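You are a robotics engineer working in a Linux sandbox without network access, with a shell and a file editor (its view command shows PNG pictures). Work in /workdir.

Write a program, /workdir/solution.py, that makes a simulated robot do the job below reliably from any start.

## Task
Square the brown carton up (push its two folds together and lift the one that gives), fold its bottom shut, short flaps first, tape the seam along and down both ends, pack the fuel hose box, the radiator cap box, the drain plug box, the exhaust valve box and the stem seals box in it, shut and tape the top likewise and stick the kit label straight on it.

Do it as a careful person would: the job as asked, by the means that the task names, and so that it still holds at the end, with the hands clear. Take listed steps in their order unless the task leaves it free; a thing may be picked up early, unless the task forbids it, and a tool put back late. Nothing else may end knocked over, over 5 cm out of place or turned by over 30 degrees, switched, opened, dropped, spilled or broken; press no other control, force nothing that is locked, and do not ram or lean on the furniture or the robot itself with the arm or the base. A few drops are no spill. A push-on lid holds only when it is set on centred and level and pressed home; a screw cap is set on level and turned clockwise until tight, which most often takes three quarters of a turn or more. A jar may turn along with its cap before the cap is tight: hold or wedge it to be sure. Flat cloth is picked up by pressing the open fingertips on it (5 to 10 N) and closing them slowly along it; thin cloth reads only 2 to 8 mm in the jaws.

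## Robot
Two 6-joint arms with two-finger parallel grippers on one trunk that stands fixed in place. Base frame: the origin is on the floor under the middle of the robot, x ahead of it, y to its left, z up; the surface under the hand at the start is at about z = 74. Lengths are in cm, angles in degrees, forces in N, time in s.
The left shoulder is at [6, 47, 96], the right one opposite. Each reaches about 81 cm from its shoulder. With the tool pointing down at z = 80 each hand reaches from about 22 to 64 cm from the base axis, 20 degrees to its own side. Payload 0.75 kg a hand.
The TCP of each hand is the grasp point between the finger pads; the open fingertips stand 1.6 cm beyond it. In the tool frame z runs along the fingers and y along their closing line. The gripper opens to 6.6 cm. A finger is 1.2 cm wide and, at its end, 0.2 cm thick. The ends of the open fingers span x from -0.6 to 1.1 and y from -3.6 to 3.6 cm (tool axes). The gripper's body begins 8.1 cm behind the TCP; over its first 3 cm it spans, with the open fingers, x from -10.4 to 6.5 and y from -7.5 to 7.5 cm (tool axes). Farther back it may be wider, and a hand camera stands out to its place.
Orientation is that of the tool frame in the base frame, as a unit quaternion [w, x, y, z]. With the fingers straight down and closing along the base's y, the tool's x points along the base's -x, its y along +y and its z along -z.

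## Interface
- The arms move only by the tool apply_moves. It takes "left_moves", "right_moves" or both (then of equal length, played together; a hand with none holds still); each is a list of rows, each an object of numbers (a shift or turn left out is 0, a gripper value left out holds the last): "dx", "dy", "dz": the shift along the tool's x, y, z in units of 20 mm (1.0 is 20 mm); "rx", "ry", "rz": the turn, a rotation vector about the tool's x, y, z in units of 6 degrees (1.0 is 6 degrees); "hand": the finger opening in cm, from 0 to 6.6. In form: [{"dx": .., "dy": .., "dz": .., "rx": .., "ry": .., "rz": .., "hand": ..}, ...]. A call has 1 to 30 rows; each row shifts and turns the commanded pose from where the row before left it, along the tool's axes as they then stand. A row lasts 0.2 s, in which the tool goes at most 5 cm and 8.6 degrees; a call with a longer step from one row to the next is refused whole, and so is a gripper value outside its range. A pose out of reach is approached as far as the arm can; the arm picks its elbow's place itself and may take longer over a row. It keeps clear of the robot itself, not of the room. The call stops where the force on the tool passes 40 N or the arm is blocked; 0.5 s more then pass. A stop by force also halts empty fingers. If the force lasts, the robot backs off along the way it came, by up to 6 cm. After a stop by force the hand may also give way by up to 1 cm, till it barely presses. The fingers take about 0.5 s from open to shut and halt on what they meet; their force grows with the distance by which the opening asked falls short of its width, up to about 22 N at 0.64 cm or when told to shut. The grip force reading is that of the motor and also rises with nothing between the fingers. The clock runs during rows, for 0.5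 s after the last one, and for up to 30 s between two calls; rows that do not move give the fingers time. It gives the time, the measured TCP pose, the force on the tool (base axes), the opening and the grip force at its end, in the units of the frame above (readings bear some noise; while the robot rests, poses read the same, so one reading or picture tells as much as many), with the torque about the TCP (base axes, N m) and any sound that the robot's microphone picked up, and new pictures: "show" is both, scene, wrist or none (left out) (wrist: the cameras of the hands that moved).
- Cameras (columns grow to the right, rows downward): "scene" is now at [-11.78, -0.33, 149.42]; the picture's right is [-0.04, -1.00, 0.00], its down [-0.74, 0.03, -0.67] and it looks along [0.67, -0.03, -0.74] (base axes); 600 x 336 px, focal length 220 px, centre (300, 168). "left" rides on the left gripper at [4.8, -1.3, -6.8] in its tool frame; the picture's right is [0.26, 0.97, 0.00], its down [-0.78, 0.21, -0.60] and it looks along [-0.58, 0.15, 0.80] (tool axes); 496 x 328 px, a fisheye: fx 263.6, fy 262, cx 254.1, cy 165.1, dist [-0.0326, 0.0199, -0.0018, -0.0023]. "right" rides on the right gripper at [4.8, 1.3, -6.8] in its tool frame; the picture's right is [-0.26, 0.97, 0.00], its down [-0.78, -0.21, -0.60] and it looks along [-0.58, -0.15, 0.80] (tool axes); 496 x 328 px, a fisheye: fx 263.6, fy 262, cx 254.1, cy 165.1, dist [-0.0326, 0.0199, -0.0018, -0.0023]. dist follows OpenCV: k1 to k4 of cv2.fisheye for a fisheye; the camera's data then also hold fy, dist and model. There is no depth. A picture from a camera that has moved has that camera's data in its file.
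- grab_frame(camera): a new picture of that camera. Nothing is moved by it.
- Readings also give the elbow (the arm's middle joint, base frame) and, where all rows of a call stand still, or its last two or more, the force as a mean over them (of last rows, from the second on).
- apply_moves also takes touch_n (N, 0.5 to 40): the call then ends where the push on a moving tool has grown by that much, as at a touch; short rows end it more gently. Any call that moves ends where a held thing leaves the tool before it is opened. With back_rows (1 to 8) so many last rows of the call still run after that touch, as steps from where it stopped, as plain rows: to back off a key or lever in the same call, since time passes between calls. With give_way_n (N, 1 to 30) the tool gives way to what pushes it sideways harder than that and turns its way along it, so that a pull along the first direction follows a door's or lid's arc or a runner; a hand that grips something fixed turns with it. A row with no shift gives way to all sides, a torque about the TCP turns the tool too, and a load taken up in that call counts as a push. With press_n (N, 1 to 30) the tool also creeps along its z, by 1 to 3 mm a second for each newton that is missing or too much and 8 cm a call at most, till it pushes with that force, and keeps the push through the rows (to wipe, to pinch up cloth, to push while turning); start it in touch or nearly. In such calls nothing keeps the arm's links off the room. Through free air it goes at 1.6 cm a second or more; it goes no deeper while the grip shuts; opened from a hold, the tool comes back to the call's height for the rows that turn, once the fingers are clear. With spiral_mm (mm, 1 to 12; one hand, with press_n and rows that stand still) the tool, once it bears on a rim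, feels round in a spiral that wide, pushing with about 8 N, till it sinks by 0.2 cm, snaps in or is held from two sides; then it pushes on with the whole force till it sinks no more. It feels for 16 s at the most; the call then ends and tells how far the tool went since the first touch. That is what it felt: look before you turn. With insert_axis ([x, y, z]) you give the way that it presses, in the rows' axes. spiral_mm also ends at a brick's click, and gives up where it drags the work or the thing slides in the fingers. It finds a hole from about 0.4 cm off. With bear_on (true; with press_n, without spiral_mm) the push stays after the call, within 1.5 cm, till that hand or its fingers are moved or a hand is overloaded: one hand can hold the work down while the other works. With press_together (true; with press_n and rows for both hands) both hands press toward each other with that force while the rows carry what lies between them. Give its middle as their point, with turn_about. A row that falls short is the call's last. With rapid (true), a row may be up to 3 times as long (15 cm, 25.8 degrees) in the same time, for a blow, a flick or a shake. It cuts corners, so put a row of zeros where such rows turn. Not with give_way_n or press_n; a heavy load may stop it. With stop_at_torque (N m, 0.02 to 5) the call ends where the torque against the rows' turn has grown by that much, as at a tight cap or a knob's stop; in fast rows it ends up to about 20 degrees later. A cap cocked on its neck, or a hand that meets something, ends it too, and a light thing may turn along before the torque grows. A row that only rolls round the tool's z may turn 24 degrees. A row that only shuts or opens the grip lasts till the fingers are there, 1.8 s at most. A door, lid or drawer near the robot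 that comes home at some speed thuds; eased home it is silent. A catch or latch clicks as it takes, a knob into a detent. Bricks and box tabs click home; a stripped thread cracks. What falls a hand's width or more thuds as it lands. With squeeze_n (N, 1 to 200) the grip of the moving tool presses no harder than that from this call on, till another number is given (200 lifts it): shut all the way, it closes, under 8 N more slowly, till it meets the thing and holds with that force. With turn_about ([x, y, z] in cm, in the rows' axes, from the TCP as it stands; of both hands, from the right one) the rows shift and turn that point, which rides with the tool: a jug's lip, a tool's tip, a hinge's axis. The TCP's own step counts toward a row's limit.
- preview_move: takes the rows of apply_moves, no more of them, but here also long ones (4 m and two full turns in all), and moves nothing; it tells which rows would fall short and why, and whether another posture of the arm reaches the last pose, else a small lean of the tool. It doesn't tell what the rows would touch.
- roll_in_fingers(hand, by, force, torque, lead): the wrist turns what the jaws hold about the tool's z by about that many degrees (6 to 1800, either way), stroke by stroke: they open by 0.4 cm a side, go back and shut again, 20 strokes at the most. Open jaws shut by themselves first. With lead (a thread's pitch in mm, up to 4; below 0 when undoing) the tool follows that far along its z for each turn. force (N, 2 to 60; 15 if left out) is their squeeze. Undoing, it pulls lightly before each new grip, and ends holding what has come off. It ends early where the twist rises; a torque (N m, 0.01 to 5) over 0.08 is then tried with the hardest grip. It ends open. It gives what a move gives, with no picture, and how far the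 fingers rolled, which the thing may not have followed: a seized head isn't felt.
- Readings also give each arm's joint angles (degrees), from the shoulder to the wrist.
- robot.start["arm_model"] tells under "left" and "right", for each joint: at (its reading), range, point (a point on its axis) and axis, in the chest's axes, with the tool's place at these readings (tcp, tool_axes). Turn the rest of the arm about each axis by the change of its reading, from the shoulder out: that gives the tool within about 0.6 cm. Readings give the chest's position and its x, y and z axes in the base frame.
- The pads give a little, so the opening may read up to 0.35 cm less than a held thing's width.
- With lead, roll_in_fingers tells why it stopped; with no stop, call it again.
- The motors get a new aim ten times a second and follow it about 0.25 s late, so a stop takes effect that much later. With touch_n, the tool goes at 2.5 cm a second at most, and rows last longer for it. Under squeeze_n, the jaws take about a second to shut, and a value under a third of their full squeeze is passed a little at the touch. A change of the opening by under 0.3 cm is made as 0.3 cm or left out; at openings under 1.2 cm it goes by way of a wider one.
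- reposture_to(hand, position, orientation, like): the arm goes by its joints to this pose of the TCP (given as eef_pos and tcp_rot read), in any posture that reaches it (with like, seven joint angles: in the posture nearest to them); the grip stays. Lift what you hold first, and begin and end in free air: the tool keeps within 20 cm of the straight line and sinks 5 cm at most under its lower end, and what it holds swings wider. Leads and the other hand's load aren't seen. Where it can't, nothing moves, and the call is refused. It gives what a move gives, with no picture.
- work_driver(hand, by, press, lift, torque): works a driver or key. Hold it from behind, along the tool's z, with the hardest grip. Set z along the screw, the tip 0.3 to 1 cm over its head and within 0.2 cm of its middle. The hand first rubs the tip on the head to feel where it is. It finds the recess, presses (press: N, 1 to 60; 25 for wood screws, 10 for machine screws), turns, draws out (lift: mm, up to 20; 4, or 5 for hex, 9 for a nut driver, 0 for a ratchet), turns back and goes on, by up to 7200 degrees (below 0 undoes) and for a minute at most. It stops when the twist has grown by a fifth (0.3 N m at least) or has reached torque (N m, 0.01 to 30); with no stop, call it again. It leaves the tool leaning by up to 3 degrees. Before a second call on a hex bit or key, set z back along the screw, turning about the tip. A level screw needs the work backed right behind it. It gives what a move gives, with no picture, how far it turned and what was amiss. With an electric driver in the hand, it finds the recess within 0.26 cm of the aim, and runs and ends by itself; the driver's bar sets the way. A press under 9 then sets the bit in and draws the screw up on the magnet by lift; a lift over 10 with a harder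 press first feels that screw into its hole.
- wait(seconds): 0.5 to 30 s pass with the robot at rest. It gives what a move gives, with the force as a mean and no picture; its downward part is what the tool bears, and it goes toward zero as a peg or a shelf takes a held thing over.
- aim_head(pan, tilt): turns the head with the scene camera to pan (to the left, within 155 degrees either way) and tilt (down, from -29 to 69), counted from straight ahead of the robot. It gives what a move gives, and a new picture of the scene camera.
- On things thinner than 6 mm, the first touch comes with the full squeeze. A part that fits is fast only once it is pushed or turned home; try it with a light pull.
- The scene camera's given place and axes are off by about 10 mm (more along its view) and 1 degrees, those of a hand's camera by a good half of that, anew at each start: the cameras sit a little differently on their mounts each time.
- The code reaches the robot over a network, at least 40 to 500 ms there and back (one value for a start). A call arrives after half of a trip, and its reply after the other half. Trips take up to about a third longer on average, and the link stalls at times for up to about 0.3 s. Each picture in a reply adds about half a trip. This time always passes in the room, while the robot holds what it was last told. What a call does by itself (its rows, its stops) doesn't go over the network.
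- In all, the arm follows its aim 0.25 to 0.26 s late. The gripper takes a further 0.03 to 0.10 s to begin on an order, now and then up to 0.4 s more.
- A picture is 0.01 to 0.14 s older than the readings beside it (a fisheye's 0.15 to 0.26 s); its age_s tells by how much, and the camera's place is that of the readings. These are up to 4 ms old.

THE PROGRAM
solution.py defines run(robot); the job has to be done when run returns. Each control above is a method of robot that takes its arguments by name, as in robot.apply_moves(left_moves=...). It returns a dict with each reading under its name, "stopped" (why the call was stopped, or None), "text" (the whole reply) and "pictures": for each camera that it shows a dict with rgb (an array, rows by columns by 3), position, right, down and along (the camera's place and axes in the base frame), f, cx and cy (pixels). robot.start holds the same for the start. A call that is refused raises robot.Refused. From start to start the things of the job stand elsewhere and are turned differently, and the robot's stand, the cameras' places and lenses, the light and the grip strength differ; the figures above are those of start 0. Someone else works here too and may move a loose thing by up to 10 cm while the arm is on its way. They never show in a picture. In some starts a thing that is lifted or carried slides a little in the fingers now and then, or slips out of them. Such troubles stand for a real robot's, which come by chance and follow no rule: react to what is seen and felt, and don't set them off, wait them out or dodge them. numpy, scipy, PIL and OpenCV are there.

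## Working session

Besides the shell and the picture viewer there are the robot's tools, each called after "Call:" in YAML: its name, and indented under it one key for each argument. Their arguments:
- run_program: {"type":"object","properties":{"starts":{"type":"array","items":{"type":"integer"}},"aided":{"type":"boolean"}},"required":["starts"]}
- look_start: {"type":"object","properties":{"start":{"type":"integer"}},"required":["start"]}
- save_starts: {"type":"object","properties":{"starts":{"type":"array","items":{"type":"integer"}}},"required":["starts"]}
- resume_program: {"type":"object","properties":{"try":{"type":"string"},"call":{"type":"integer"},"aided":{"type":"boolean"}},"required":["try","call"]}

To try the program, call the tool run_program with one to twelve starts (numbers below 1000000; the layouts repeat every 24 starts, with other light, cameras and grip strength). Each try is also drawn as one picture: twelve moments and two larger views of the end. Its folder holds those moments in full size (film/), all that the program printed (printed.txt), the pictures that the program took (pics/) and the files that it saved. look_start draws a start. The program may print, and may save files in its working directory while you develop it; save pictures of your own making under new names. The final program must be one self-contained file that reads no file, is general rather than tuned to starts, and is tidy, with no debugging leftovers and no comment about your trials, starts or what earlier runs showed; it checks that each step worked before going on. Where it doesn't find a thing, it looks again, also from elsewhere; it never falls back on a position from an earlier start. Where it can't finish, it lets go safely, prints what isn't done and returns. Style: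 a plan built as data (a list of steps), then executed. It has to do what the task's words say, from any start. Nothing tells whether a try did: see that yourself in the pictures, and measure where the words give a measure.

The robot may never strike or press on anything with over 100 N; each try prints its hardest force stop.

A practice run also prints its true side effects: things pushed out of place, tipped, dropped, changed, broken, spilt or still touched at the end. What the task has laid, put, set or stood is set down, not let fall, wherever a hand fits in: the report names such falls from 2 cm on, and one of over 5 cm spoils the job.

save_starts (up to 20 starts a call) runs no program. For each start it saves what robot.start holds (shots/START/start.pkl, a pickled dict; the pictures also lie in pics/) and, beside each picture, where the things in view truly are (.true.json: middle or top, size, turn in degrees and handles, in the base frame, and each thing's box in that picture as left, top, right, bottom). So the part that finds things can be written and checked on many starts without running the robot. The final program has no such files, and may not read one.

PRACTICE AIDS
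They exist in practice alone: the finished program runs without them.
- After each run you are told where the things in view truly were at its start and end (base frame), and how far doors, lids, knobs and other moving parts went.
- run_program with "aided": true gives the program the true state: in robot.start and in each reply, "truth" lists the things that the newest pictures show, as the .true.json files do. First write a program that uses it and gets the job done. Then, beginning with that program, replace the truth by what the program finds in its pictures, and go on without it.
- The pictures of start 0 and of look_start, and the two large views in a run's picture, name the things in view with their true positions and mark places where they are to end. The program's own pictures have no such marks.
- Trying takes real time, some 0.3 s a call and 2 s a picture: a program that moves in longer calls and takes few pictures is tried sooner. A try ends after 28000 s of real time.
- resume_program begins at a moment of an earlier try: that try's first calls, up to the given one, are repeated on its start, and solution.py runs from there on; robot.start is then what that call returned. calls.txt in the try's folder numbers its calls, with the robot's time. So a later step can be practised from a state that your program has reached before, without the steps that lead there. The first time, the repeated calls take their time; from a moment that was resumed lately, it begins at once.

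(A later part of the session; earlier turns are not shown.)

```bash
cd /workdir && cat src/carton.py src/eyes_true.py src/steps.py
```

```text
# ---------------------------------------------------------------- the carton

LENGTH, WIDTH, CARD, FLAP = 24.0, 17.0, 0.35, 8.6
WALLS = ('front', 'right', 'back', 'left')
HINGE_HEIGHT = {'front': 5.08, 'back': 5.08, 'right': 4.7, 'left': 4.7}
ENDS = {'bottom': -1, 'top': 1}


class Carton:
    """Own axes: x toward the left wall, y from front to back, z from bottom to top; origin in the middle."""

    def __init__(self, pose, square=90.0, flaps=None):
        self.pose, self.square = pose, square
        self.flaps = {(wall, end): 0.0 for wall in WALLS for end in ENDS} | (flaps or {})

    def wall(self, name):
        """Own-axes middle, direction along, outward normal and length of a wall."""
        side = vec(-cos(self.square), sin(self.square), 0)
        middle, along, length = {'front': (-side * WIDTH / 2, X, LENGTH), 'back': (side * WIDTH / 2, -X, LENGTH),
                                 'left': (X * LENGTH / 2, side, WIDTH), 'right': (-X * LENGTH / 2, -side, WIDTH)}[name]
        out = np.cross(along, Z)
        return middle + out * CARD / 2, along, out, length

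    def flap(self, name, end):
        """Own-axes middle of the hinge, direction along it, direction to the free edge and length of a flap."""
        middle, along, out, length = self.wall(name)
        angle = self.flaps[name, end]
        return middle + Z * ENDS[end] * HINGE_HEIGHT[name], along, Z * ENDS[end] * cos(angle) - out * sin(angle), length - 0.6


class Eyes:
    def __init__(self, rig):
        self.rig = rig

    def carton(self, guess):
        tr(self.rig)
        return true_carton(self.rig)

    def boxes(self):
        snap(self.rig)
        return {name: true_pose(self.rig, name) for name in BOXES}

    def gun(self):
        return true_gun(self.rig, Pose([35, -25, 76.9], frame(Z, y=-Y)))

    def label(self):
        return true_pose(self.rig, 'kit label')

    def on_table(self, points):
        return points[:, 0].min() > 30 and points[:, 1].max() < max(58, self.label().p[1] + 95)


# ---------------------------------------------------------------- the steps

BOXES = {'fuel hose box': (10, 4.5, 4), 'radiator cap box': (6.2, 5.5, 4), 'drain plug box': (9, 4.8, 2.6),
         'exhaust valve box': (10.5, 2.8, 2.8), 'stem seals box': (6, 4.5, 2.2)}
SIDE = {'left': 1, 'right': -1}
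OPEN = 6.6
PARKED = {hand: Pose([22, 64 * s, 102], rot(Z, 30 * s) @ DOWN) for hand, s in SIDE.items()}
READY = {hand: Pose([32, 32 * s, 102], DOWN) for hand, s in SIDE.items()}


def leaning(toward, tilt, camera=-1):
    """The tool pointing down and `toward` a level direction, its camera under it (-1) or over it (1)."""
    return frame(toward * sin(tilt) - Z * cos(tilt), x=camera * (toward * cos(tilt) + Z * sin(tilt)))


class Job:
    def __init__(self, robot):
        self.rig = Rig(robot)
        self.eyes = Eyes(self.rig)
        self.carton = None

    def see_carton(self):
        self.carton = self.eyes.carton(self.carton)
        return self.carton


def survey(job):
    rig = job.rig
    for hand in HANDS:
        rig.anchor(hand, PARKED[hand])
    rig.robot.aim_head(pan=0, tilt=57)
    job.see_carton()
    job.boxes = job.eyes.boxes()
    rig.move({'right': Pose([40, -40, 100], DOWN)}); snap(rig, 'right'); rep(rig, 'look')
    job.gun, job.label = job.eyes.gun(), job.eyes.label()
    print(job.gun.p, heading(job.gun.R[:, 1]), job.label.p)


def footing(carton):
    """The level frame on the table under the carton, its y toward the left wall."""
    return Pose([*carton.pose.p[:2], TABLE], rot(Z, heading(carton.pose.R[:, 0]) - 90))


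def outside(points, pose, size):
    """How far the nearest of the points lies outside a block (negative inside)."""
    beyond = np.abs(pose.inv() @ points) - np.asarray(size) / 2
    return (np.linalg.norm(np.maximum(beyond, 0), axis=-1) + np.minimum(beyond.max(-1), 0)).min()


def rim(name):
    """Points around a box, just over its foot."""
    length, width, height = BOXES[name]
    return np.array([(x * length / 2, y * width / 2, 1 - height / 2) for x in np.linspace(-1, 1, 5) for y in (-1, 0, 1)])


FINGERS = np.array([(x * (0.85 + 0.36 * up), y * (3.6 + 0.45 * up), TIP - up)
                    for up in (0, 1.5, 3, 4.5) for x in (-1, 0, 1) for y in (-1, 1)])


def box_grip(job, name):
    """The handiest way to take a box with the left hand, in the box's axes, and how awkward it is."""
    box, (length, width, height) = job.boxes[name], BOXES[name]
    best = np.inf, None
    for flip, shift, tilt, lean, skew in product((0, 180), (0, -length / 5, length / 5), (0, 15, -15, 30, -30, 45, -45),
                                                 (0, 4 * height, -4 * height), (0, 10, -10, 20, -20)):
        cost = abs(shift) / 2 + abs(tilt) / 10 + abs(lean) / 2 + abs(skew) / (OPEN - width)
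        if cost < best[0]:
            grip = tip_at([shift, 0, max(-0.4, height / 2 - 2.2)], rot(Z, flip + skew) @ rot(X, lean) @ rot(Y, tilt) @ DOWN)
            q = joints_for('left', box @ grip)
            if joint_room(q) > 5:
                room = min([outside(box @ grip @ FINGERS, job.boxes[other], BOXES[other]) for other in job.boxes if other != name] + [1.2])
                best = min(best, (cost + 8 * (1.2 - room) + abs(q[5]) / 400, grip), key=lambda option: option[0])
    return best


def take_box(job, name):
    """Lifts a box off the table; returns the grip on it."""
    rig = job.rig
    for _ in range(4):
        grip = box_grip(job, name)[1]
        at = job.boxes[name] @ grip
        rig.move({'left': swing('left', rig.aim['left'], at.back(6) + 4 * Z) + [at.back(5)]}, grip={'left': OPEN})
        snap(rig, 'left'); job.boxes[name] = true_pose(rig, name)
        if at.gap(job.boxes[name] @ grip)[0] < 2:
            at = job.boxes[name] @ grip
            rig.move({'left': [at.back(5), at]}, speed=8)
            rig.grip({'left': 0}, squeeze_n=10)
            rig.move({'left': at + 8 * Z}, speed=10)
            if abs(rig.opening('left') - BOXES[name][1]) < 0.5:
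                straight = frame(grip.R[:, 2] * vec(1, 0, 1), y=Y * np.sign(grip.R[1, 1]))
                return Pose(straight @ grip.R.T @ grip.p, straight)
        rig.move({'left': at + 10 * Z}, grip={'left': OPEN})
        job.boxes = job.eyes.boxes()
    raise Trouble(f'the {name} could not be picked up')


def stretch(pose):
    return np.hypot(*(pose.p - SHOULDER['left'])[:2])


def free_spot(job, name, grip, border):
    """The nearest place left of the border where a box can stand apart from the others."""
    spots = [Pose([x, y, TABLE + BOXES[name][2] / 2], rot(Z, yaw))
             for x in range(28, 62, 2) for y in range(34, 72, 2) for yaw in (0, 90, 180, 270)]
    spots.sort(key=lambda spot: -spot.p[1] + 0.3 * spot.p[0] + spot.gap(job.boxes[name])[1] / 30)
    for apart in (4.5, 3.5, 2.5):
        for spot in spots:
            edge = spot @ rim(name)
            if (edge[:, 1].min() > border and job.eyes.on_table(edge) and stretch(spot) < 56
                    and all(outside(edge, job.boxes[other], BOXES[other]) > apart for other in job.boxes if other != name)
                    and joint_room(joints_for('left', spot @ grip)) > 15):
                return spot
    raise Trouble(f'there is no room on the table for the {name}')


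def make_room(job):
    rig = job.rig
    job.site = Pose([44, max(job.gun.p[1] + 30, job.label.p[1] + 39, -2), TABLE])
    border = max(job.site.p[1] + 27, 33)
    for _ in range(12):
        cost = {name: box_grip(job, name)[0] for name in job.boxes}
        astray = [name for name, box in job.boxes.items() if (box @ rim(name))[:, 1].min() < border - 1 or stretch(box) > 58]
        if not astray:
            return rig.move({'left': swing('left', rig.aim['left'], READY['left'])})
        name = min(astray, key=cost.get)
        grip = take_box(job, name)
        job.boxes[name] = free_spot(job, name, grip, border)
        at = job.boxes[name] @ grip
        rig.move({'left': swing('left', rig.aim['left'], at + 8 * Z) + [at + 2 * Z]})
        rig.move({'left': at}, speed=5)
        rig.grip({'left': OPEN})
        rig.move({'left': at + 10 * Z})
        if job.boxes[name].gap(job.eyes.boxes()[name])[0] > 1: print(job.boxes[name].p); tr(rig, name)
    raise Trouble('the boxes are still in the way')


def slide_flat(job):
    rig = job.rig
    here = footing(job.see_carton())
    hold = {hand: tip_at([0, 14 * s, 0.3], leaning(-s * Y, 18)) for hand, s in SIDE.items()}
    rig.move({hand: here @ hold[hand] + 12 * Z for hand in HANDS}, grip=dict.fromkeys(HANDS, OPEN))
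    rig.move({hand: here @ hold[hand] for hand in HANDS}, speed=8); rep(rig, 'press')
    rig.move({hand: job.site @ hold[hand] for hand in HANDS}, speed=6, spin=15); rep(rig, 'drag')
    rig.move({hand: job.site @ hold[hand] + 12 * Z for hand in HANDS}); print('site', job.site.p)
    job.carton.pose = job.site @ here.inv() @ job.carton.pose


def at_left_fold(ground, angle):
    tilt, height = (np.interp(angle, (20, 55, 88), stages) for stages in ((10, 25, 49), (-0.1, 1.2, 2.5)))
    return ground @ tip_at([0, 21.6, height], leaning(-Y, tilt))


def right_fold(angle):
    return vec(0, -3.5 - WIDTH * cos(angle), WIDTH * sin(angle))


def break_open(job):
    """Pushes the flat carton's two folds together and lifts the right one."""
    rig = job.rig
    for tilt in (36, 42, 30, 38):
        ground = footing(job.see_carton())

        def hands(angle, push):
            return {'left': at_left_fold(ground, angle),
                    'right': ground @ tip_at(right_fold(angle) + vec(0, push, -0.2), leaning(Y, tilt))}
        push = -2.0
        rig.move({hand: pose + 10 * Z for hand, pose in hands(0, push).items()}, grip={'left': OPEN, 'right': 3.5}, squeeze_n=200)
        rig.move(hands(0, push), speed=8)
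        for _ in range(4):
            strain = (rig.lag('left') - rig.lag('right')) @ ground.R[:, 1]
            if strain < 1.7:
                push += 2.6 - 1.1 * strain
                rig.move(hands(0, push), speed=4); rep(rig, push)
        rig.move(through([hands(angle, push - ease) for angle, ease in [(5, 0), (10, 0), (18, 0.5), (30, 1.3), (45, 1.8), (60, 2)]]), speed=4)
        rep(rig, 60); opened = job.see_carton().square > 30
        rig.move(through([hands(angle, push - 3.5) for angle in (55, 40, 25, 5)] + [hands(2, -3)]), speed=10)
        rig.move({hand: rig.aim[hand] + vec(0, s, 9) for hand, s in SIDE.items()})
        job.carton = Carton(ground @ Pose([0, 0, 1.7], frame(X, x=Y)), 10)
        if opened:
            return
    raise Trouble('the flat carton does not open')


def square_up(job):
    rig = job.rig
    carton = job.see_carton()
    here = Pose([*(carton.pose @ carton.wall('front')[0])[:2], TABLE], footing(carton).R) @ Pose(-WIDTH / 2 * Y)
    there = Pose([44, -8.5, TABLE])

    def astride(ground, angle, push, press):
        """The open right jaws over the fold: one fingertip on the upper wall, the other behind the fold."""
        tilt = np.interp(angle, (20, 90), (18, 32))
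        ahead = OPEN * (cos(tilt) + sin(tilt) * np.tan(np.radians(np.clip(90 - angle, 0, tilt))))
        return ground @ Pose(right_fold(angle) + vec(0, ahead + push, 2 * CARD - press), rot(X, tilt) @ DOWN) @ Pose([0, -OPEN / 2, -TIP])

    def hands(ground, angle, push, press):
        return {'left': at_left_fold(ground, angle), 'right': astride(ground, angle, push, press)}
    start = hands(here, carton.square, -2, -0.3)
    rig.move({hand: start[hand] + 8 * Z for hand in HANDS}, grip=dict.fromkeys(HANDS, OPEN), squeeze_n=200)
    rig.move(start, speed=8); rep(rig, 'down')
    for stage in [(carton.square, 1, -0.5), (20, 1, -0.7), (35, 1, -0.7), (55, 1, -0.5)]:
        rig.move(hands(here, *stage), speed=5); rep(rig, stage); tr(rig)
    for stage in [(60, 1, -0.5), (72, 0.7, 0), (85, 0.5, 1.4)]:
        rig.move(hands(there, *stage), speed=8); rep(rig, stage); tr(rig)
    rig.move({'left': [rig.aim['left'] + vec(0, 4, 5), READY['left'] + 8 * Y]}); tr(rig)
    for over in (125, 140, 155):
        rig.move({'right': [astride(there, angle, 0.5, np.interp(angle, (90, 130), (1.4, 0.6))) for angle in np.linspace(90, over, 5)]}, speed=6); rep(rig, over, 'right'); tr(rig)
        rig.move({'right': [astride(there, angle, 0, 0.3) for angle in np.linspace(over, 80, 5)] + [astride(there, 55, -1, -2)]}, speed=8); tr(rig)
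    rig.move({'right': [rig.aim['right'] + 6 * Z, READY['right']]})
    job.carton = Carton(Pose([44, 0, 82.8], frame(X, x=Y)), 85)


def flap_grips(carton, lean, spread, square=None):
    """The hands' poses that hold the two short bottom flaps by their faces."""
    held = Carton(carton.pose, square or carton.square, {(hand, 'bottom'): -spread for hand in HANDS})
    grips = {}
    for hand, s in SIDE.items():
        hinge = carton.flap(hand, 'bottom')[0]
        _, along, out, _ = held.flap(hand, 'bottom')
        grips[hand] = carton.pose @ Pose(hinge + 7 * out + lean / 16 * s * along, frame(-out * cos(lean) - s * along * sin(lean), x=-s * along))
    return grips


def through(stages):
    return {hand: [stage[hand] for stage in stages] for hand in stages[0]}


def stand_up(job):
    rig = job.rig
    carton = job.see_carton()
    ground = Pose(carton.pose @ carton.wall('front')[0], footing(carton).R)

    def hinge(square):
        return ground @ Pose([-HINGE_HEIGHT['back'], 5.5 - WIDTH * cos(square), WIDTH * sin(square) + CARD])

    def holding(hinge, rise, pitch):
        return hinge @ Pose(6.5 * vec(-cos(rise), 0, sin(rise)), frame(rot(Y, pitch) @ rot(Z, -30) @ X, x=Y))
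    near = holding(hinge(carton.square), 0, 15)
    rig.move({'left': swing('left', rig.aim['left'], near.back(6) + 3 * Z)}, grip={'left': OPEN})
    rig.move({'left': [near.back(3) + -2 * X, near, holding(hinge(max(carton.square, 65)), 10, 15)]}, speed=8); tr(rig)
    rig.grip({'left': 0}, squeeze_n=200); rep(rig, 'grip', 'left'); tr(rig)
    for x, z, rise in [(39, 22.5, 30), (40, 24, 60), (43, 21.5, 82), (44, 18.8, 90)]:
        rig.move({'left': holding(Pose([x, 1, TABLE + z]), rise, rise)}, speed=8, spin=25); tr(rig)
    rig.grip({'left': OPEN})
    rig.move({'left': [rig.aim['left'] + vec(0, 6, 5.5), READY['left'] + 6 * Z]})
    job.carton = Carton(Pose([37, 0, 87.6], frame(-Z, x=Y)), 58)


def true_up(job):
    rig = job.rig
    for over in (125, 135):
        carton = job.see_carton()
        grips = flap_grips(carton, 0, 15)
        rig.move({hand: [READY[hand] + 6 * Z, grips[hand].back(6), grips[hand]] for hand in HANDS}, grip=dict.fromkeys(HANDS, OPEN))
        rig.grip(dict.fromkeys(HANDS, 0))
        rig.move(flap_grips(Carton(carton.pose, over), 0, 15), spin=20); rep(rig, 'over'); tr(rig)
        rig.move(flap_grips(Carton(carton.pose), 0, 15), spin=20)
        rig.grip(dict.fromkeys(HANDS, OPEN))
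        rig.move({hand: rig.aim[hand].back(5) for hand in HANDS})


PLAN = [('look over the table', survey),
        ('make room', make_room),
        ('slide the flat carton', slide_flat),
        ('push its folds together', break_open),
        ('square the carton up', square_up),
        ('stand it on its head', stand_up),
        ('true it up', true_up)]
```

```bash
cd /workdir && cat src/dbg.py src/x.py src/gun.py b.sh show.sh dry.py ed.py tools.py mont.py
```

```text
import pickle, glob, os, sys, types, copy, traceback
np.set_printoptions(precision=1, suppress=True, linewidth=200)
KNOWN = ('stopped','text','clock','truth','pictures','chest position','chest axes','head pan, tilt','stops so far')
def rep(g, tag, hands=HANDS):
    print(tag, end=' ')
    for h in ([hands] if isinstance(hands,str) else hands):
        print(f'{h[0]} e', g.lag(h).round(1), 'F', g.force(h).round().astype(int), 'w%.1f' % g.opening(h), end='  ')
    print(g.heard, g.reply['stopped'] or '')
def truth(g):
    return {n.replace('brown carton ', ''): t for n, t in g.robot.truth.items()}
def snap(g, *cams):
    for c in cams or ('scene',): g.robot.grab_frame(camera=c)
def _key(r): return (r['clock'], tuple(r['left_eef_pos']), tuple(r['right_eef_pos']))
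class Spy:
    def __init__(s, robot):
        s._r = robot; s.start = s.last = robot.start; s.Refused = robot.Refused; s.n = 0; s.job = None; s.step = 0
        s.truth = {t['name']: t for t in robot.start.get('truth', [])}
    def __reduce__(s): return (int, ())
    def dump(s):
        with open('state3.pkl', 'ab') as f: pickle.dump((_key(s.last), s.n, s.step, s.truth, pickle.dumps(s.job)), f)
    def __getattr__(s, name):
        f = getattr(s._r, name)
        def call(**kw):
            r = f(**kw); s.n += 1
            if 'left_eef_pos' in r: s.last = r
            if r.get('stopped') and 'touch_n' not in kw: print('   !! stop at call', s.n, r['stopped'][:90])
            if 'short' in r.get('text', ''): print('   !! short at call', s.n, [l[:150] for l in r['text'].split('\n') if 'short' in l])
            new = {t['name']: t for t in r.get('truth', [])}
            if sum('carton' in n for n in new) >= 4: s.truth = {n: t for n, t in s.truth.items() if 'carton' not in n}
            s.truth.update(new)
            return r
        return call
def mark(job, name=''):
    spy = job.rig.robot; spy.dump(); print(f'@{spy.n} t{spy.last["clock"]:.0f} {name}')
def states(fn):
    with open(fn, 'rb') as f:
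        while True:
            try: yield pickle.load(f)
            except EOFError: break
def picklable():
    m = types.ModuleType('sol'); m.__dict__.update(globals()); sys.modules['sol'] = m
    for v in list(globals().values()):
        if isinstance(v, type) and v.__module__ == Spy.__module__ and v is not Spy: v.__module__ = 'sol'
def run(robot):
    picklable()
    spy = Spy(robot); job = None
    if robot.start['clock'] > 0:
        k = _key(robot.start); best = None
        for fn in sorted(glob.glob('../*/state3.pkl'))[::-1][:400]:
            for e in states(fn):
                d = abs(e[0][0] - k[0]) * 0.01 + np.abs(np.array(e[0][1:]) - np.array(k[1:])).sum()
                if best is None or d < best[0] - 1e-9: best = (d, e, fn)
            if best and best[0] < 1e-6: break
        print('resumed', best[0], best[1][1:3], best[2])
        _, spy.n, spy.step, spy.truth, blob = best[1]; job = pickle.loads(blob); job.rig.robot = spy
    spy.job = job = job or Job(spy)
    try:
        while spy.step < len(PLAN) and not PLAN[spy.step][0].startswith(UNTIL):
            name, action, *args = PLAN[spy.step]
            action(job, *args); spy.step += 1; mark(job, name)
        extra(job)
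    except Trouble as e: print('TROUBLE', e, [f'{l.name}:{l.lineno}' for l in traceback.extract_tb(e.__traceback__)][1:])
    finally: print('END call', spy.n, ' ' * 3000)

def true_carton(g):
    T = truth(g) if not isinstance(g, dict) else g
    sq = [T[w + ' wall']['now'] if w != 'back' else 180 - T['back wall']['now'] for w in WALLS if w + ' wall' in T]
    fl = {(w, e): T[f'{w} {e} flap']['now'] for w in WALLS for e in ENDS if f'{w} {e} flap' in T}
    c = Carton(Pose(), sq[0] if sq else 90, fl); A = []; B = []
    if 'brown carton' in T: A.append(c.wall('front')[0]); B.append(T['brown carton']['centre'])
    for w in WALLS:
        if w + ' wall' in T: A.append(c.wall(w)[0]); B.append(T[w + ' wall']['centre'])
    for (w, e) in fl:
        h, al, d, _ = c.flap(w, e); t = T[f'{w} {e} flap']
        A += [h, h + d * FLAP / 2]; B += [t['pivot'], t['centre']]
    if len(A) < 4: return None
    A = np.array(A); B = np.array(B)
    R = Rotation.align_vectors(B - B.mean(0), A - A.mean(0))[0].as_matrix()
    c.pose = Pose(B.mean(0) - R @ A.mean(0), R); c.res = np.abs(c.pose @ A - B).max(); c.seen = fl; c.sq_seen = bool(sq)
    return c
def cstr(c):
    seen = getattr(c, 'seen', c.flaps)
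    f = lambda e: ' '.join(f'{w[0]}{c.flaps[w, e]:.0f}' for w in WALLS if (w, e) in seen and abs(c.flaps[w, e]) > 2)
    return f'p {c.pose.p} yaw {heading(c.pose.R[:,0]):.0f} tilt {np.degrees(np.arccos(np.clip(c.pose.R[2,2],-1,1))):.0f} sq {c.square:.0f} B[{f("bottom")}] T[{f("top")}]'
def tr(g, *names):
    snap(g); T = truth(g); c = true_carton(g)
    s = cstr(c) if c else 'no carton'
    for n in names:
        if n in T: s += f' | {n[:8]} ' + ' '.join(str(v) for k, v in T[n].items() if k in ('centre', 'yaw', 'tilt'))
    print('     T:', s)
def true_gun(g, guess):
    t=truth(g).get('red tape gun')
    if not t: return None
    def f(x):
        P=Pose(guess.p+x[:3],turn_matrix(x[3:])@guess.R)
        m=-P.R[:,1]
        return np.r_[P@[5,14.1,0]-t['centre'],P@[3.3,23.4,0]-t['handles'][0],0.1*wrap(heading(m)-t['yaw'])*np.hypot(*m[:2]),0.1*(np.degrees(np.arccos(P.R[2,2]))-t['tilt']),x[3:]*0.002]
    x=least_squares(f,np.zeros(6)+.01).x
    return Pose(guess.p+x[:3],turn_matrix(x[3:])@guess.R)
def true_pose(g, name):
    t = truth(g).get(name)
    return t and Pose(t['centre'], rot(Z, t['yaw']))
UNTIL = 'zzz'
def extra(job): pass
UNTIL='stand'

def gun_grip(psi, side=1, a=18.5, depth=0.0):
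    return Pose([3.3, a, 0], frame([0,-cos(psi),-sin(psi)], x=side*vec(0,sin(psi),-cos(psi)))).back(-depth)
def gun_at(p, d, lean):
    a=Z*cos(lean)+d*sin(lean); c=np.cross(-d,Z)
    return Pose(p, frame(c,y=a))
def gs(g):
    t=truth(g).get('red tape gun')
    print('     G:', t and (t['centre'],t['yaw'],t['tilt'],t['handles'], 'in tool', g.pose('right').inv()@np.array([t['centre'],t['handles'][0]]).round(1).tolist()), [(n,t) for n,t in truth(g).items() if 'tape' in n and 'gun' not in n])
def topframe(g):
    snap(g); c=true_carton(g); tr(g)
    return Pose(c.pose.p+5.08*Z,rot(Z,wrap(heading(c.pose.R[:,0]),180)))
def true_gun(g, guess):
    t=truth(g).get('red tape gun')
    if not t: return None
    def f(x):
        P=Pose(guess.p+x[:3],turn_matrix(x[3:])@guess.R)
        m=-P.R[:,1]
        return np.r_[P@[5,14.1,0]-t['centre'],P@[3.3,23.4,0]-t['handles'][0],0.1*wrap(heading(m)-t['yaw'])*np.hypot(*m[:2]),0.1*(np.degrees(np.arccos(P.R[2,2]))-t['tilt']),x[3:]*0.002]
    x=least_squares(f,np.zeros(6)+.01).x
    return Pose(guess.p+x[:3],turn_matrix(x[3:])@guess.R)
def gk(g,K,Kg):
    P=true_gun(g,g.pose('right')@Kg.inv())
    if P is None: print('     G: none'); return None
    Q=K.inv()@P; H=P.inv()@g.pose('right')
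    print('     G: roller',Q.p,'lean %.0f'%heading((Q.R[2,1],-Q.R[0,1])),'c',Q.R[:,2],'| tcp',H.p,'z',H.R[:,2])
    return H
def view(hand, target, eye, up=Z):
    m=-1 if hand=='left' else 1
    cam=Pose([4.8,1.3*m,-6.8],frame([-0.58,-0.15*m,0.8],x=[-0.26*m,0.97,0]))
    return Pose(eye,frame(np.array(target,float)-eye,y=up))@cam.inv()
def heard(g):
    return ' '.join(l for l in g.reply['text'].split('\n') if l.startswith('heard')) + (' STOP '+g.reply['stopped'][:60] if g.reply['stopped'] else '')
def gq(g,K,Kg,tag,cam='scene'):
    hd=heard(g); F=g.force('right'); T=np.array(g.reply['right_torque']); snap(g,cam)
    c=true_carton(g); P=true_gun(g,g.pose('right')@Kg.inv())
    K2=Pose(c.pose.p+5.08*Z,K.R) if c else K
    s=f'{tag} F{(K.R.T@F).round(1)} T{(K.R.T@T)[1]:.2f} dK{(K.R.T@(K2.p-K.p))[:2].round(1)}'
    if P is not None:
        Q=K2.inv()@P; s+=f' roller{Q.p.round(1)} lean {heading((Q.R[2,1],Q.R[0,1])):.0f} c{Q.R[:,2]}'
    print(s,hd)
    return P is not None and P.inv()@g.pose('right')
def resync(g,h,P):
    x,y,z,w=Rotation.from_matrix(P.R).as_quat()
    g.reply=g.robot.reposture_to(hand=h,position=P.p.tolist(),orientation=[w,x,y,z],like=g.reply[h+'_joint angles']); g.aim[h]=P
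def away(h,p,t,cam=-1):
    u=unit((np.array(p)-SHOULDER[h])*[1,1,0]); return frame(u*sin(t)-Z*cos(t),x=cam*(u*cos(t)+Z*sin(t)))
def jac(h,q):
    P=pose_for(h,q); J=[]
    for i in range(6):
        Q=pose_for(h,q+np.eye(6)[i]*0.01); J.append(np.r_[(Q.p-P.p)/100,np.radians(turn_vector(Q.R@P.R.T))]/np.radians(0.01))
    return np.array(J)
def jq(g,h,tag=''):
    q=g.joints(h); qa=joints_for(h,g.aim[h],q); qm=joints_for(h,g.pose(h),q)
    print(tag,'q',q[1:3].round(),'dq',(qm-qa).round(1),'tau',(jac(h,q)@np.r_[g.force(h),g.reply[h+'_torque']]).round(1),'ez %.1f'%(g.pose(h).p-g.aim[h].p)[2],heard(g))
#!/bin/bash
cd /workdir; cat src/core.py src/carton.py ${EYES:-src/eyes_true.py} src/steps.py src/dbg.py src/x.py > solution.py; python3 -c "import ast;ast.parse(open('/workdir/solution.py').read())"
#!/bin/bash
# show.sh [n pictures] [cols] [grep]: print the last run(s) and make a montage of the last pictures of each
N=$(ls runs | tail -1 | cut -d_ -f1)
for R in runs/${N}_*; do echo "== $R"; cut -c1-170 $R/printed.txt | sed 's/ *$//; s/  */ /g; s/\[ /[/g' | grep -v '^$' | grep -v '^END\|^resumed' | grep -E "${3:-.}"; done
python3 - "$N" "${1:-8}" "${2:-4}" <<'PY'
import sys,glob
from PIL import Image,ImageDraw
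n,cols=int(sys.argv[2]),int(sys.argv[3]); ims=[]
for R in sorted(glob.glob(f'runs/{sys.argv[1]}_*')):
  for f in sorted(glob.glob(R+'/pics/*.png'))[-n:] if n else []:
    im=Image.open(f).convert('RGB')
    im=im.crop((160,40,440,225)).resize((400,264),Image.LANCZOS) if 'scene' in f else im.rotate(180).resize((400,264),Image.LANCZOS)
    ImageDraw.Draw(im).text((3,3),f[5:],fill=(255,255,0)); ims.append(im)
if ims:
    W=Image.new('RGB',(400*min(cols,len(ims)),264*((len(ims)+cols-1)//cols)))
    for i,im in enumerate(ims): W.paste(im,((i%cols)*400,(i//cols)*264))
    W.save('v/a.png')
PY
#!/usr/bin/env python3
# dry.py RUN CALL: kinematic dry run of solution.py from a mark; the eyes return what is expected
import sys,glob,pickle,io,contextlib,traceback
ns={'__name__':'sol'}; exec(compile(open('/workdir/solution.py').read(),'solution.py','exec'),ns); globals().update({k:v for k,v in ns.items() if k[0]!='_'})
picklable()
e=[e for e in states(glob.glob(f'/workdir/runs/{sys.argv[1]}*')[0]+'/state3.pkl') if e[1]==int(sys.argv[2])][-1]
job=pickle.loads(e[4])
class Fake:
    Refused=ValueError
    def __init__(s): s.P=dict(job.rig.sent); s.q={h:joints_for(h,s.P[h]) for h in HANDS}; s.w={h:2.0 for h in HANDS}; s.room=(99,); s.far=(0,); s.start=s.r()
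    def r(s):
        d={'clock':0,'stopped':None,'text':'clock','truth':list(e[3].values())}
        for h,P in s.P.items():
            P=job.rig.aim[h]; q=joints_for(h,s.P[h],s.q[h]); s.q[h]=s.q[h] if q is None else q; x,y,z,w=Rotation.from_matrix(P.R).as_quat()
            d.update({h+'_eef_pos':P.p,h+'_tcp_rot':[w,x,y,z],h+'_joint angles':np.insert(s.q[h],2,0),h+'_force':[0,0,0],h+'_torque':[0,0,0],h+'_gripper_width':s.w[h]})
        return d
    def apply_moves(s,**k):
        at=[f'{l.name}:{l.lineno}' for l in traceback.extract_stack() if l.filename=='solution.py' and l.name not in('call','move')][-1]
        for h in HANDS:
            for r in k.get(h+'_moves',[]):
                s.P[h]=s.P[h]@Pose(2*vec(r['dx'],r['dy'],r['dz']),turn_matrix(6*vec(r['rx'],r['ry'],r['rz']))); s.r(); s.room=min(s.room,(round(joint_room(s.q[h])),h,at,s.q[h].round().tolist()))
        return s.r()
    def reposture_to(s,hand,position,orientation,**k):
        w,x,y,z=orientation; s.P[hand]=Pose(position,Rotation.from_quat([x,y,z,w]).as_matrix()); s.q[hand]=None; return s.r()
    def __getattr__(s,n): return lambda **k: s.r()
f=Fake(); spy=Spy(f); job.rig.robot=spy; ns['mark']=lambda *a:0; ns['tr']=lambda *a:0; ns['require']=lambda *a:0
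Eyes.carton=lambda s,guess,*a,**k: guess
step=e[2]; todo=[]
while step<len(PLAN) and not PLAN[step][0].startswith(UNTIL): todo.append(PLAN[step]); step+=1
for name,action,*args in todo+[('extra',extra)]:
    f.room=(99,)
    try:
        with contextlib.redirect_stdout(io.StringIO()): action(job,*args)
        if f.room[0]<12: print(name,*f.room)
    except Trouble as x:
        print('DRY FAIL',name,x,[f'{l.name}:{l.lineno} {l.line[:70]}' for l in traceback.extract_tb(x.__traceback__) if l.filename=='solution.py' and l.name not in('move','_command')]); sys.exit(1)
print('dry ok')
import re,sys
def put(fn, text, before=None):
    """Replaces the top-level defs in `text` by name, or inserts them before `before`."""
    s=open(fn).read()
    for block in re.split(r'\n(?=def |class )', '\n'+text.strip('\n'))[1:]:
        name=re.match(r'(def|class) \w+[(:]',block).group(0); block=block.rstrip('\n')+'\n'
        m=re.search(r'^'+re.escape(name)+r'.*\n(?:(?:[ ].*)?\n)*',s,re.M)
        if m: s=s[:m.start()]+block+('\n\n' if m.end()<len(s) else '')+s[m.end():]
        elif before: i=s.index('\n'+before)+1; s=s[:i]+block+'\n\n'+s[i:]
        else: s=s.rstrip('\n')+'\n\n\n'+block
    open(fn,'w').write(s)
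def sub(fn,*pairs):
    s=open(fn).read()
    for a,b in zip(pairs[::2],pairs[1::2]):
        assert s.count(a)>=1,('missing',a); s=s.replace(a,b)
    open(fn,'w').write(s)
S='/workdir/src/steps.py'; C='/workdir/src/core.py'
import numpy as np, cv2, json, glob
from scipy.spatial.transform import Rotation as Rot
np.set_printoptions(precision=2,suppress=True,linewidth=170)
def load(f):
    d=json.load(open(f[:-4]+'.json')); d={k:(np.array(v) if isinstance(v,list) else v) for k,v in d.items()}
    d['rgb']=cv2.imread(f)[:,:,::-1].copy(); return d
def project(c,P):
    P=np.asarray(P,float); Q=(P-c['position'])@np.column_stack([c['right'],c['down'],c['along']])
    if 'dist' in c:
        r=np.hypot(Q[...,0],Q[...,1])+1e-9; t=np.arctan2(r,Q[...,2]); k=c['dist']
        td=t*(1+k[0]*t**2+k[1]*t**4+k[2]*t**6+k[3]*t**8); td=np.where(t>1.4,10,td)
        return np.stack([c['cx']+c['f']*td*Q[...,0]/r,c['cy']+c['fy']*td*Q[...,1]/r],-1)
    return np.stack([c['cx']+c['f']*Q[...,0]/Q[...,2],c['cy']+c['f']*Q[...,1]/Q[...,2]],-1)
def ortho(c,x0,x1,y0,y1,z,s,grid=5):
    xs=x1-np.arange(int((x1-x0)*s))/s; ys=y1-np.arange(int((y1-y0)*s))/s
    P=np.stack([*np.meshgrid(xs,ys,indexing='ij'),np.full((len(xs),len(ys)),z)],-1)
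    uv=project(c,P).astype(np.float32)-0.5
    im=cv2.remap(c['rgb'],uv[...,0],uv[...,1],cv2.INTER_CUBIC)
    if grid:
        for x in range(int(np.ceil(x0/grid))*grid,int(x1)+1,grid):
            r=int((x1-x)*s); im[min(r,len(im)-1),::3]=(0,255,255); cv2.putText(im,str(x),(2,r-2),0,0.4,(0,255,255))
        for y in range(int(np.ceil(y0/grid))*grid,int(y1)+1,grid):
            r=int((y1-y)*s); im[::3,min(r,im.shape[1]-1)]=(0,255,255); cv2.putText(im,str(y),(r+2,12),0,0.4,(0,255,255))
    return im
def save(f,im): cv2.imwrite(f,np.ascontiguousarray(im[:,:,::-1]) if im.ndim==3 else im)
#!/usr/bin/env python3
# usage: mont.py out cols scale rot files...
import sys
from PIL import Image, ImageDraw
out,cols,sc,rot=sys.argv[1],int(sys.argv[2]),float(sys.argv[3]),int(sys.argv[4]); fs=sys.argv[5:]
ims=[]
for f in fs:
    crop=None
    if '@' in f: f,c=f.split('@'); crop=tuple(map(int,c.split(',')))
    im=Image.open(f).convert('RGB')
    if crop: im=im.crop(crop)
    if rot and 'scene' not in f and 'film' not in f: im=im.rotate(180)
    im=im.resize((int(im.width*sc),int(im.height*sc)),Image.LANCZOS)
    ImageDraw.Draw(im).text((3,3),'/'.join(f.split('/')[-3::2]),fill=(255,255,0)); ims.append(im)
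w=max(i.width for i in ims);h=max(i.height for i in ims)
W=Image.new('RGB',(w*min(cols,len(ims)),h*((len(ims)+cols-1)//cols)))
for i,im in enumerate(ims): W.paste(im,((i%cols)*w,(i//cols)*h))
W.save(out)
```

```bash
cd /workdir && ls old runs | head -100; cat runs/058*/printed.txt | cut -c1-200 | sed 's/ *$//' ; ls runs/058*/ runs/058*/pics | head -60
```

```text
old:
src1

runs:
003_start16
004_start5
005_start5
006_start5
007_start5
008_start5
009_start5
010_start5
011_start5
012_start5
013_start5
014_start5
015_start5
016_start5
017_start5
018_start5
019_start5
020_start5
021_start5
022_start5
023_start5
024_start5
025_start5
026_start5
027_start5
028_start5
029_start5
030_start5
031_start5
032_start5
033_start5
034_start5
035_start5
036_start5
037_start5
038_start5
039_start5
040_start5
041_start5
042_start5
043_start5
044_start30
044_start5
044_start77
045_start5
046_start6
047_start6
048_start6
049_start6
050_start6
051_start10
051_start30
051_start5
051_start6
052_start6
053_start6
054_start6
055_start6
056_start6
057_start6
058_start6
resumed 0.08999999999999275 (52, 4) ../057_start6/state3.pkl
     T: p [43.7 -1.4 75.7] yaw 91 tilt 90 sq 9 B[] T[]
down l e [ 0.  -0.1  0.3] F [0 2 8] w6.6  r e [-0.   0.   0.2] F [1 0 1] w6.6
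(8.8, 1, -0.5) l e [ 0.  -0.   0.3] F [-1  4 10] w6.6  r e [ 0.5 -0.8 -0. ] F [-5 -8  3] w6.6
     T: p [43.8 -0.8 75.7] yaw 92 tilt 90 sq 9 B[] T[]
(20, 1, -0.7) l e [0.1 0.1 0.3] F [-1  4  8] w6.6  r e [ 0.5 -0.8 -0.2] F [ 0 -7 -1] w6.6
     T: p [43.8 -0.4 77.3] yaw 92 tilt 90 sq 20 B[] T[]
(35, 1, -0.7) l e [ 0.1  0.2 -0.2] F [ 4  0 -4] w6.6  r e [ 0.2 -0.3 -0.3] F [ 0 -3 -3] w6.6
     T: p [43.7  1.  79.5] yaw 92 tilt 90 sq 37 B[] T[]
(55, 1, -0.5) l e [ 0.1  0.3 -0.2] F [ 4  0 -4] w6.6  r e [ 0.3 -0.3  0. ] F [-2 -4 -1] w6.6
     T: p [43.9  2.9 82.2] yaw 91 tilt 93 sq 52 B[] T[]
(60, 1, -0.5) l e [ 0.   0.5 -0.2] F [-5  7  0] w6.6  r e [ 0.3 -0.3 -0. ] F [ 6 -2  0] w6.6
     T: p [44.4 -3.4 82.8] yaw 90 tilt 94 sq 55 B[] T[]
(72, 0.7, 0) l e [ 0.1  0.6 -0.4] F [-1  4 -2] w6.6  r e [ 0.6 -0.7  0.3] F [-3 -8  3] w6.6
     T: p [44.7 -1.9 83.5] yaw 90 tilt 94 sq 64 B[] T[]
(85, 0.5, 1.4) l e [ 0.1  1.2 -1. ] F [-1  9 -5] w6.6  r e [ 1.2 -1.1  0.8] F [ -3 -12   7] w6.6
     T: p [45.  -0.1 83.3] yaw 91 tilt 95 sq 74 B[] T[]
     T: p [37.1  4.3 76.5] yaw 101 tilt 90 sq 14 B[] T[]
125 r e [0.1 0.1 0.2] F [-4 -6  0] w6.6
     T: p [37.1  4.3 76.5] yaw 101 tilt 90 sq 14 B[] T[]
     T: p [37.1  4.3 76.5] yaw 101 tilt 90 sq 14 B[] T[]
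140 r e [-0.  -0.   0.2] F [-6 -6  0] w6.6
     T: p [37.1  4.3 76.5] yaw 101 tilt 90 sq 14 B[] T[]
     T: p [37.1  4.3 76.5] yaw 101 tilt 90 sq 14 B[] T[]
155 r e [ 0.1 -0.   0.3] F [-5 -6  2] w6.6
     T: p [37.1  4.3 76.2] yaw 101 tilt 90 sq 13 B[] T[]
     T: p [37.1  4.2 75.9] yaw 101 tilt 90 sq 10 B[] T[]
@84 t153 square the carton up
END call 84
runs/058_start6/:
calls.txt
film
film.png
pics
printed.txt
solution.py
state3.pkl

runs/058_start6/pics:
072_scene.json
072_scene.png
077_scene.json
077_scene.png
079_scene.json
079_scene.png
081_scene.json
081_scene.png
083_scene.json
083_scene.png
085_scene.json
085_scene.png
087_scene.json
087_scene.png
089_scene.json
089_scene.png
091_scene.json
091_scene.png
093_scene.json
093_scene.png
095_scene.json
095_scene.png
097_scene.json
097_scene.png
099_scene.json
099_scene.png
101_scene.json
101_scene.png
103_scene.json
103_scene.png
```

View /workdir/start0/pics/000_scene.png

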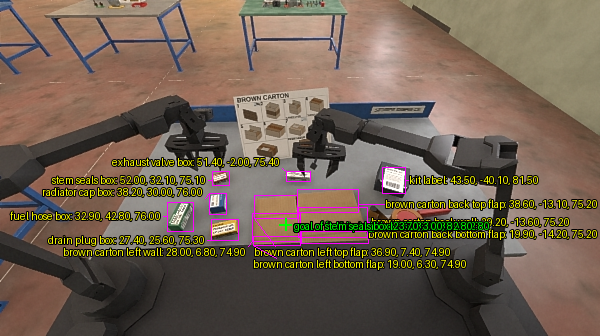

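```bash
cd /workdir && for r in 010 011 012 013 014 015 016; do echo "=== $r"; f=$(ls -d runs/${r}_*)/solution.py; awk '/^def (main|extra|exp|go)\(/{p=1} p' $f | tail -32 | cut -c1-190 | grep -v '^$' | tail -0; grep -n '^def ' $f | tail -2;  done; tail -30 runs/016*/solution.py; cut -c1-160 runs/016*/printed.txt | sed 's/ *$//' | head -40
```

```text
=== 010
213:def snap(g, *cams):
217:def run(robot):
=== 011
232:def run(robot):
251:def main(g, mem):
=== 012
302:def tr(g, *names):
308:def main(g, mem):
=== 013
302:def tr(g, *names):
308:def main(g, mem):
=== 014
302:def tr(g, *names):
308:def main(g, mem):
=== 015
302:def tr(g, *names):
308:def main(g, mem):
=== 016
302:def tr(g, *names):
308:def main(g, mem):
def cstr(c):
    seen = getattr(c, 'seen', c.flaps)
    f = lambda e: ' '.join(f'{w[0]}{c.flaps[w, e]:.0f}' for w in WALLS if (w, e) in seen)
    return f'p {c.pose.p} u {c.pose.R[:,0]} w {c.pose.R[:,2]} sq {c.square:.1f} bot[{f("bottom")}] top[{f("top")}]'
def tr(g, *names):
    T = truth(g); c = true_carton(g)
    s = cstr(c) + (f' res {c.res:.2f}' if c.res > 0.25 else '') if c else 'no carton'
    for n in names:
        if n in T: s += f' | {n[:8]} ' + ' '.join(str(v) for k, v in T[n].items() if k in ('centre', 'yaw', 'tilt', 'handles'))
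    print('     T:', s)
def main(g, mem):
    g.robot.n=79
    snap(g); c=true_carton(g); tr(g)
    L,R=g.aim['left'],g.aim['right']
    g.move({'left':[L+vec(0,0,22),Pose([36,22,110],DOWN)],'right':[R+vec(0,0,22),Pose([36,-22,110],DOWN)]},grip={'left':5,'right':5})
    def at(c,wall,sq=None,a=0,r=6.0):
        c=copy.deepcopy(c)
        if sq: c.square=sq
        c.flaps[wall,'bottom']=a
        hinge,along,d,_=c.flap(wall,'bottom')
        al=c.pose.R@along
        if al[0]>0: al=-al
        return Pose(c.pose@(hinge+d*r),frame(-c.pose.R@d,x=al))
    for sq in (110,125,140):
        snap(g); c=true_carton(g); tr(g)
        g.move({h:[at(c,h).back(6),at(c,h)] for h in HANDS}); g.grip({h:0 for h in HANDS},squeeze_n=200); rep(g,'grip')
        g.move({h:at(c,h,sq) for h in HANDS}); rep(g,f'sq{sq}'); snap(g); tr(g)
        g.move({h:at(c,h,sq-40) for h in HANDS}); snap(g); tr(g)
        g.grip({h:5 for h in HANDS}); g.move({h:g.aim[h].back(6) for h in HANDS})
    snap(g); c=true_carton(g); tr(g)
resumed (np.float64(0.0), 79, '../015_start5/state.pkl')
     T: p [36.8   2.5  87.64] u [-0.01  1.   -0.  ] w [ 0. -0. -1.] sq 68.3 bot[r-0 l0] top[r0 b0 l0]
     T: p [36.8   2.5  87.62] u [-0.01  1.    0.  ] w [ 0.  0. -1.] sq 68.3 bot[f0 r-0 b0 l0] top[l0]
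grip l #84 p [36.76 14.77 98.81] e [0.07 0.12 0.48] [-0.3 -0.6 -0.6] F [-1.6  0.1  1.4] T [ 0.1  -0.08 -0.17] w 0.24 q [46 17 80  0 82 25]
grip r #84 p [36.78 -9.41 98.97] e [-0.13  0.26  0.67] [ 0.6 -0.1  0.4] F [1.5 2.8 2. ] T [0.01 0.05 0.16] w 0.24 q [50 26 67  0 87 71]
sq110 l #85 p [36.48 14.57 98.77] e [-0.08 -0.08  0.44] [-0.2 -0.5 -1.9] F [-4.1  2.1 -0.4] T [-0.09 -0.33 -0.37] w 0.24 q [47 17 80  0 82 66]
sq110 r #85 p [37.17 -9.61 98.95] e [0.14 0.06 0.65] [ 0.7 -0.5 -0.7] F [4.2 4.2 5.8] T [ 0.   -0.06 -0.1 ] w 0.24 q [50 26 67  0 86 30]
     T: p [37.16  1.74 87.62] u [-0.07  1.   -0.  ] w [-0. -0. -1.] sq 104.8 bot[f0 r3 b0 l-3] top[r0]
     T: p [36.88  1.65 87.62] u [-0.07  1.   -0.  ] w [-0. -0. -1.] sq 69.1 bot[f0 r3 b0 l-4] top[r0]
     T: p [36.89  1.66 87.62] u [-0.07  1.    0.  ] w [-0.  0. -1.] sq 69.0 bot[f0 r1 b0 l-1] top[l0]
grip l #93 p [36.13 13.7  99.16] e [ 0.04 -0.08  0.82] [-0.3 -0.5 -0.5] F [0.3 0.2 2.8] T [ 0.17 -0.05 -0.2 ] w 0.24 q [48 18 79  0 83 31]
grip r #93 p [ 37.95 -10.62  98.6 ] e [ 0.25 -0.13  0.3 ] [0.1 0.3 0.5] F [3.2 2.2 1.5] T [0.02 0.16 0.13] w 0.24 q [48 26 67  0 87 65]
sq125 l #94 p [35.95 13.22 99.09] e [ 0.03 -0.53  0.75] [-0.8 -1.  -2.4] F [ 3.  -7.9 11.5] T [ 0.05 -0.18 -0.44] w 0.27 q [48 18 79  0 82 85]
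sq125 r #94 p [ 37.95 -10.45  98.58] e [0.08 0.01 0.28] [ 0.5  0.2 -1.3] F [-1.4 -0.6  0.3] T [ 0.36 -0.27 -0.23] w 0.24 q [49 26 67  0 86 11]
     T: p [36.91  0.42 87.64] u [-0.07  1.   -0.  ] w [ 0. -0. -1.] sq 121.2 bot[f0 r2 b0 l-4] top[r0]
     T: p [36.8   0.65 87.62] u [-0.08  1.   -0.  ] w [-0. -0. -1.] sq 87.7 bot[f0 r4 b0 l-3] top[r0]
     T: p [36.82  0.95 87.62] u [-0.1   0.99  0.  ] w [ 0.  0. -1.] sq 81.4 bot[f0 r1 b0 l-1] top[l0]
grip l #102 p [35.54 13.15 98.8 ] e [-0.03  0.11  0.46] [-0.2 -0.6 -0.8] F [ 2.5 -3.4  7.3] T [ 0.15  0.14 -0.2 ] w 0.24 q [49 18 79  0 82 46]
grip r #102 p [ 38.02 -11.04  97.75] e [-0.04  0.14 -0.55] [-0.4  0.9  0.3] F [2.3 5.3 0.8] T [0.08 0.04 0.06] w 0.24 q [48 26 69  0 86 50]
sq140 l #103 p [34.98 12.57 98.8 ] e [-0.44 -0.4   0.46] [-0.4 -0.3 -2.6] F [-5.6  0.  -0.2] T [-0.01 -0.35 -0.39] w 0.27 q [ 50  18  79   0  82 103]
sq140 r #103 p [ 38.01 -10.67  98.1 ] e [-0.2   0.43 -0.2 ] [ 0.4  0.6 -1.4] F [-1.3  1.8 -1.6] T [ 0.17 -0.03 -0.29] w 0.24 q [48 26 68  1 86 -6]
     T: p [36.68  0.19 87.84] u [-0.13  0.99 -0.01] w [ 0.01 -0.01 -1.  ] sq 135.0 bot[f0 r0 b0 l-1] top[r0]
     T: p [36.93  0.1  87.79] u [-0.11  0.99 -0.01] w [ 0.01 -0.01 -1.  ] sq 101.1 bot[f0 r3 b0 l-3] top[r0]
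     T: p [36.93  0.22 87.62] u [-0.15  0.99 -0.  ] w [ 0. -0. -1.] sq 93.2 bot[f0 r1 b0 l-1] top[r0]
```

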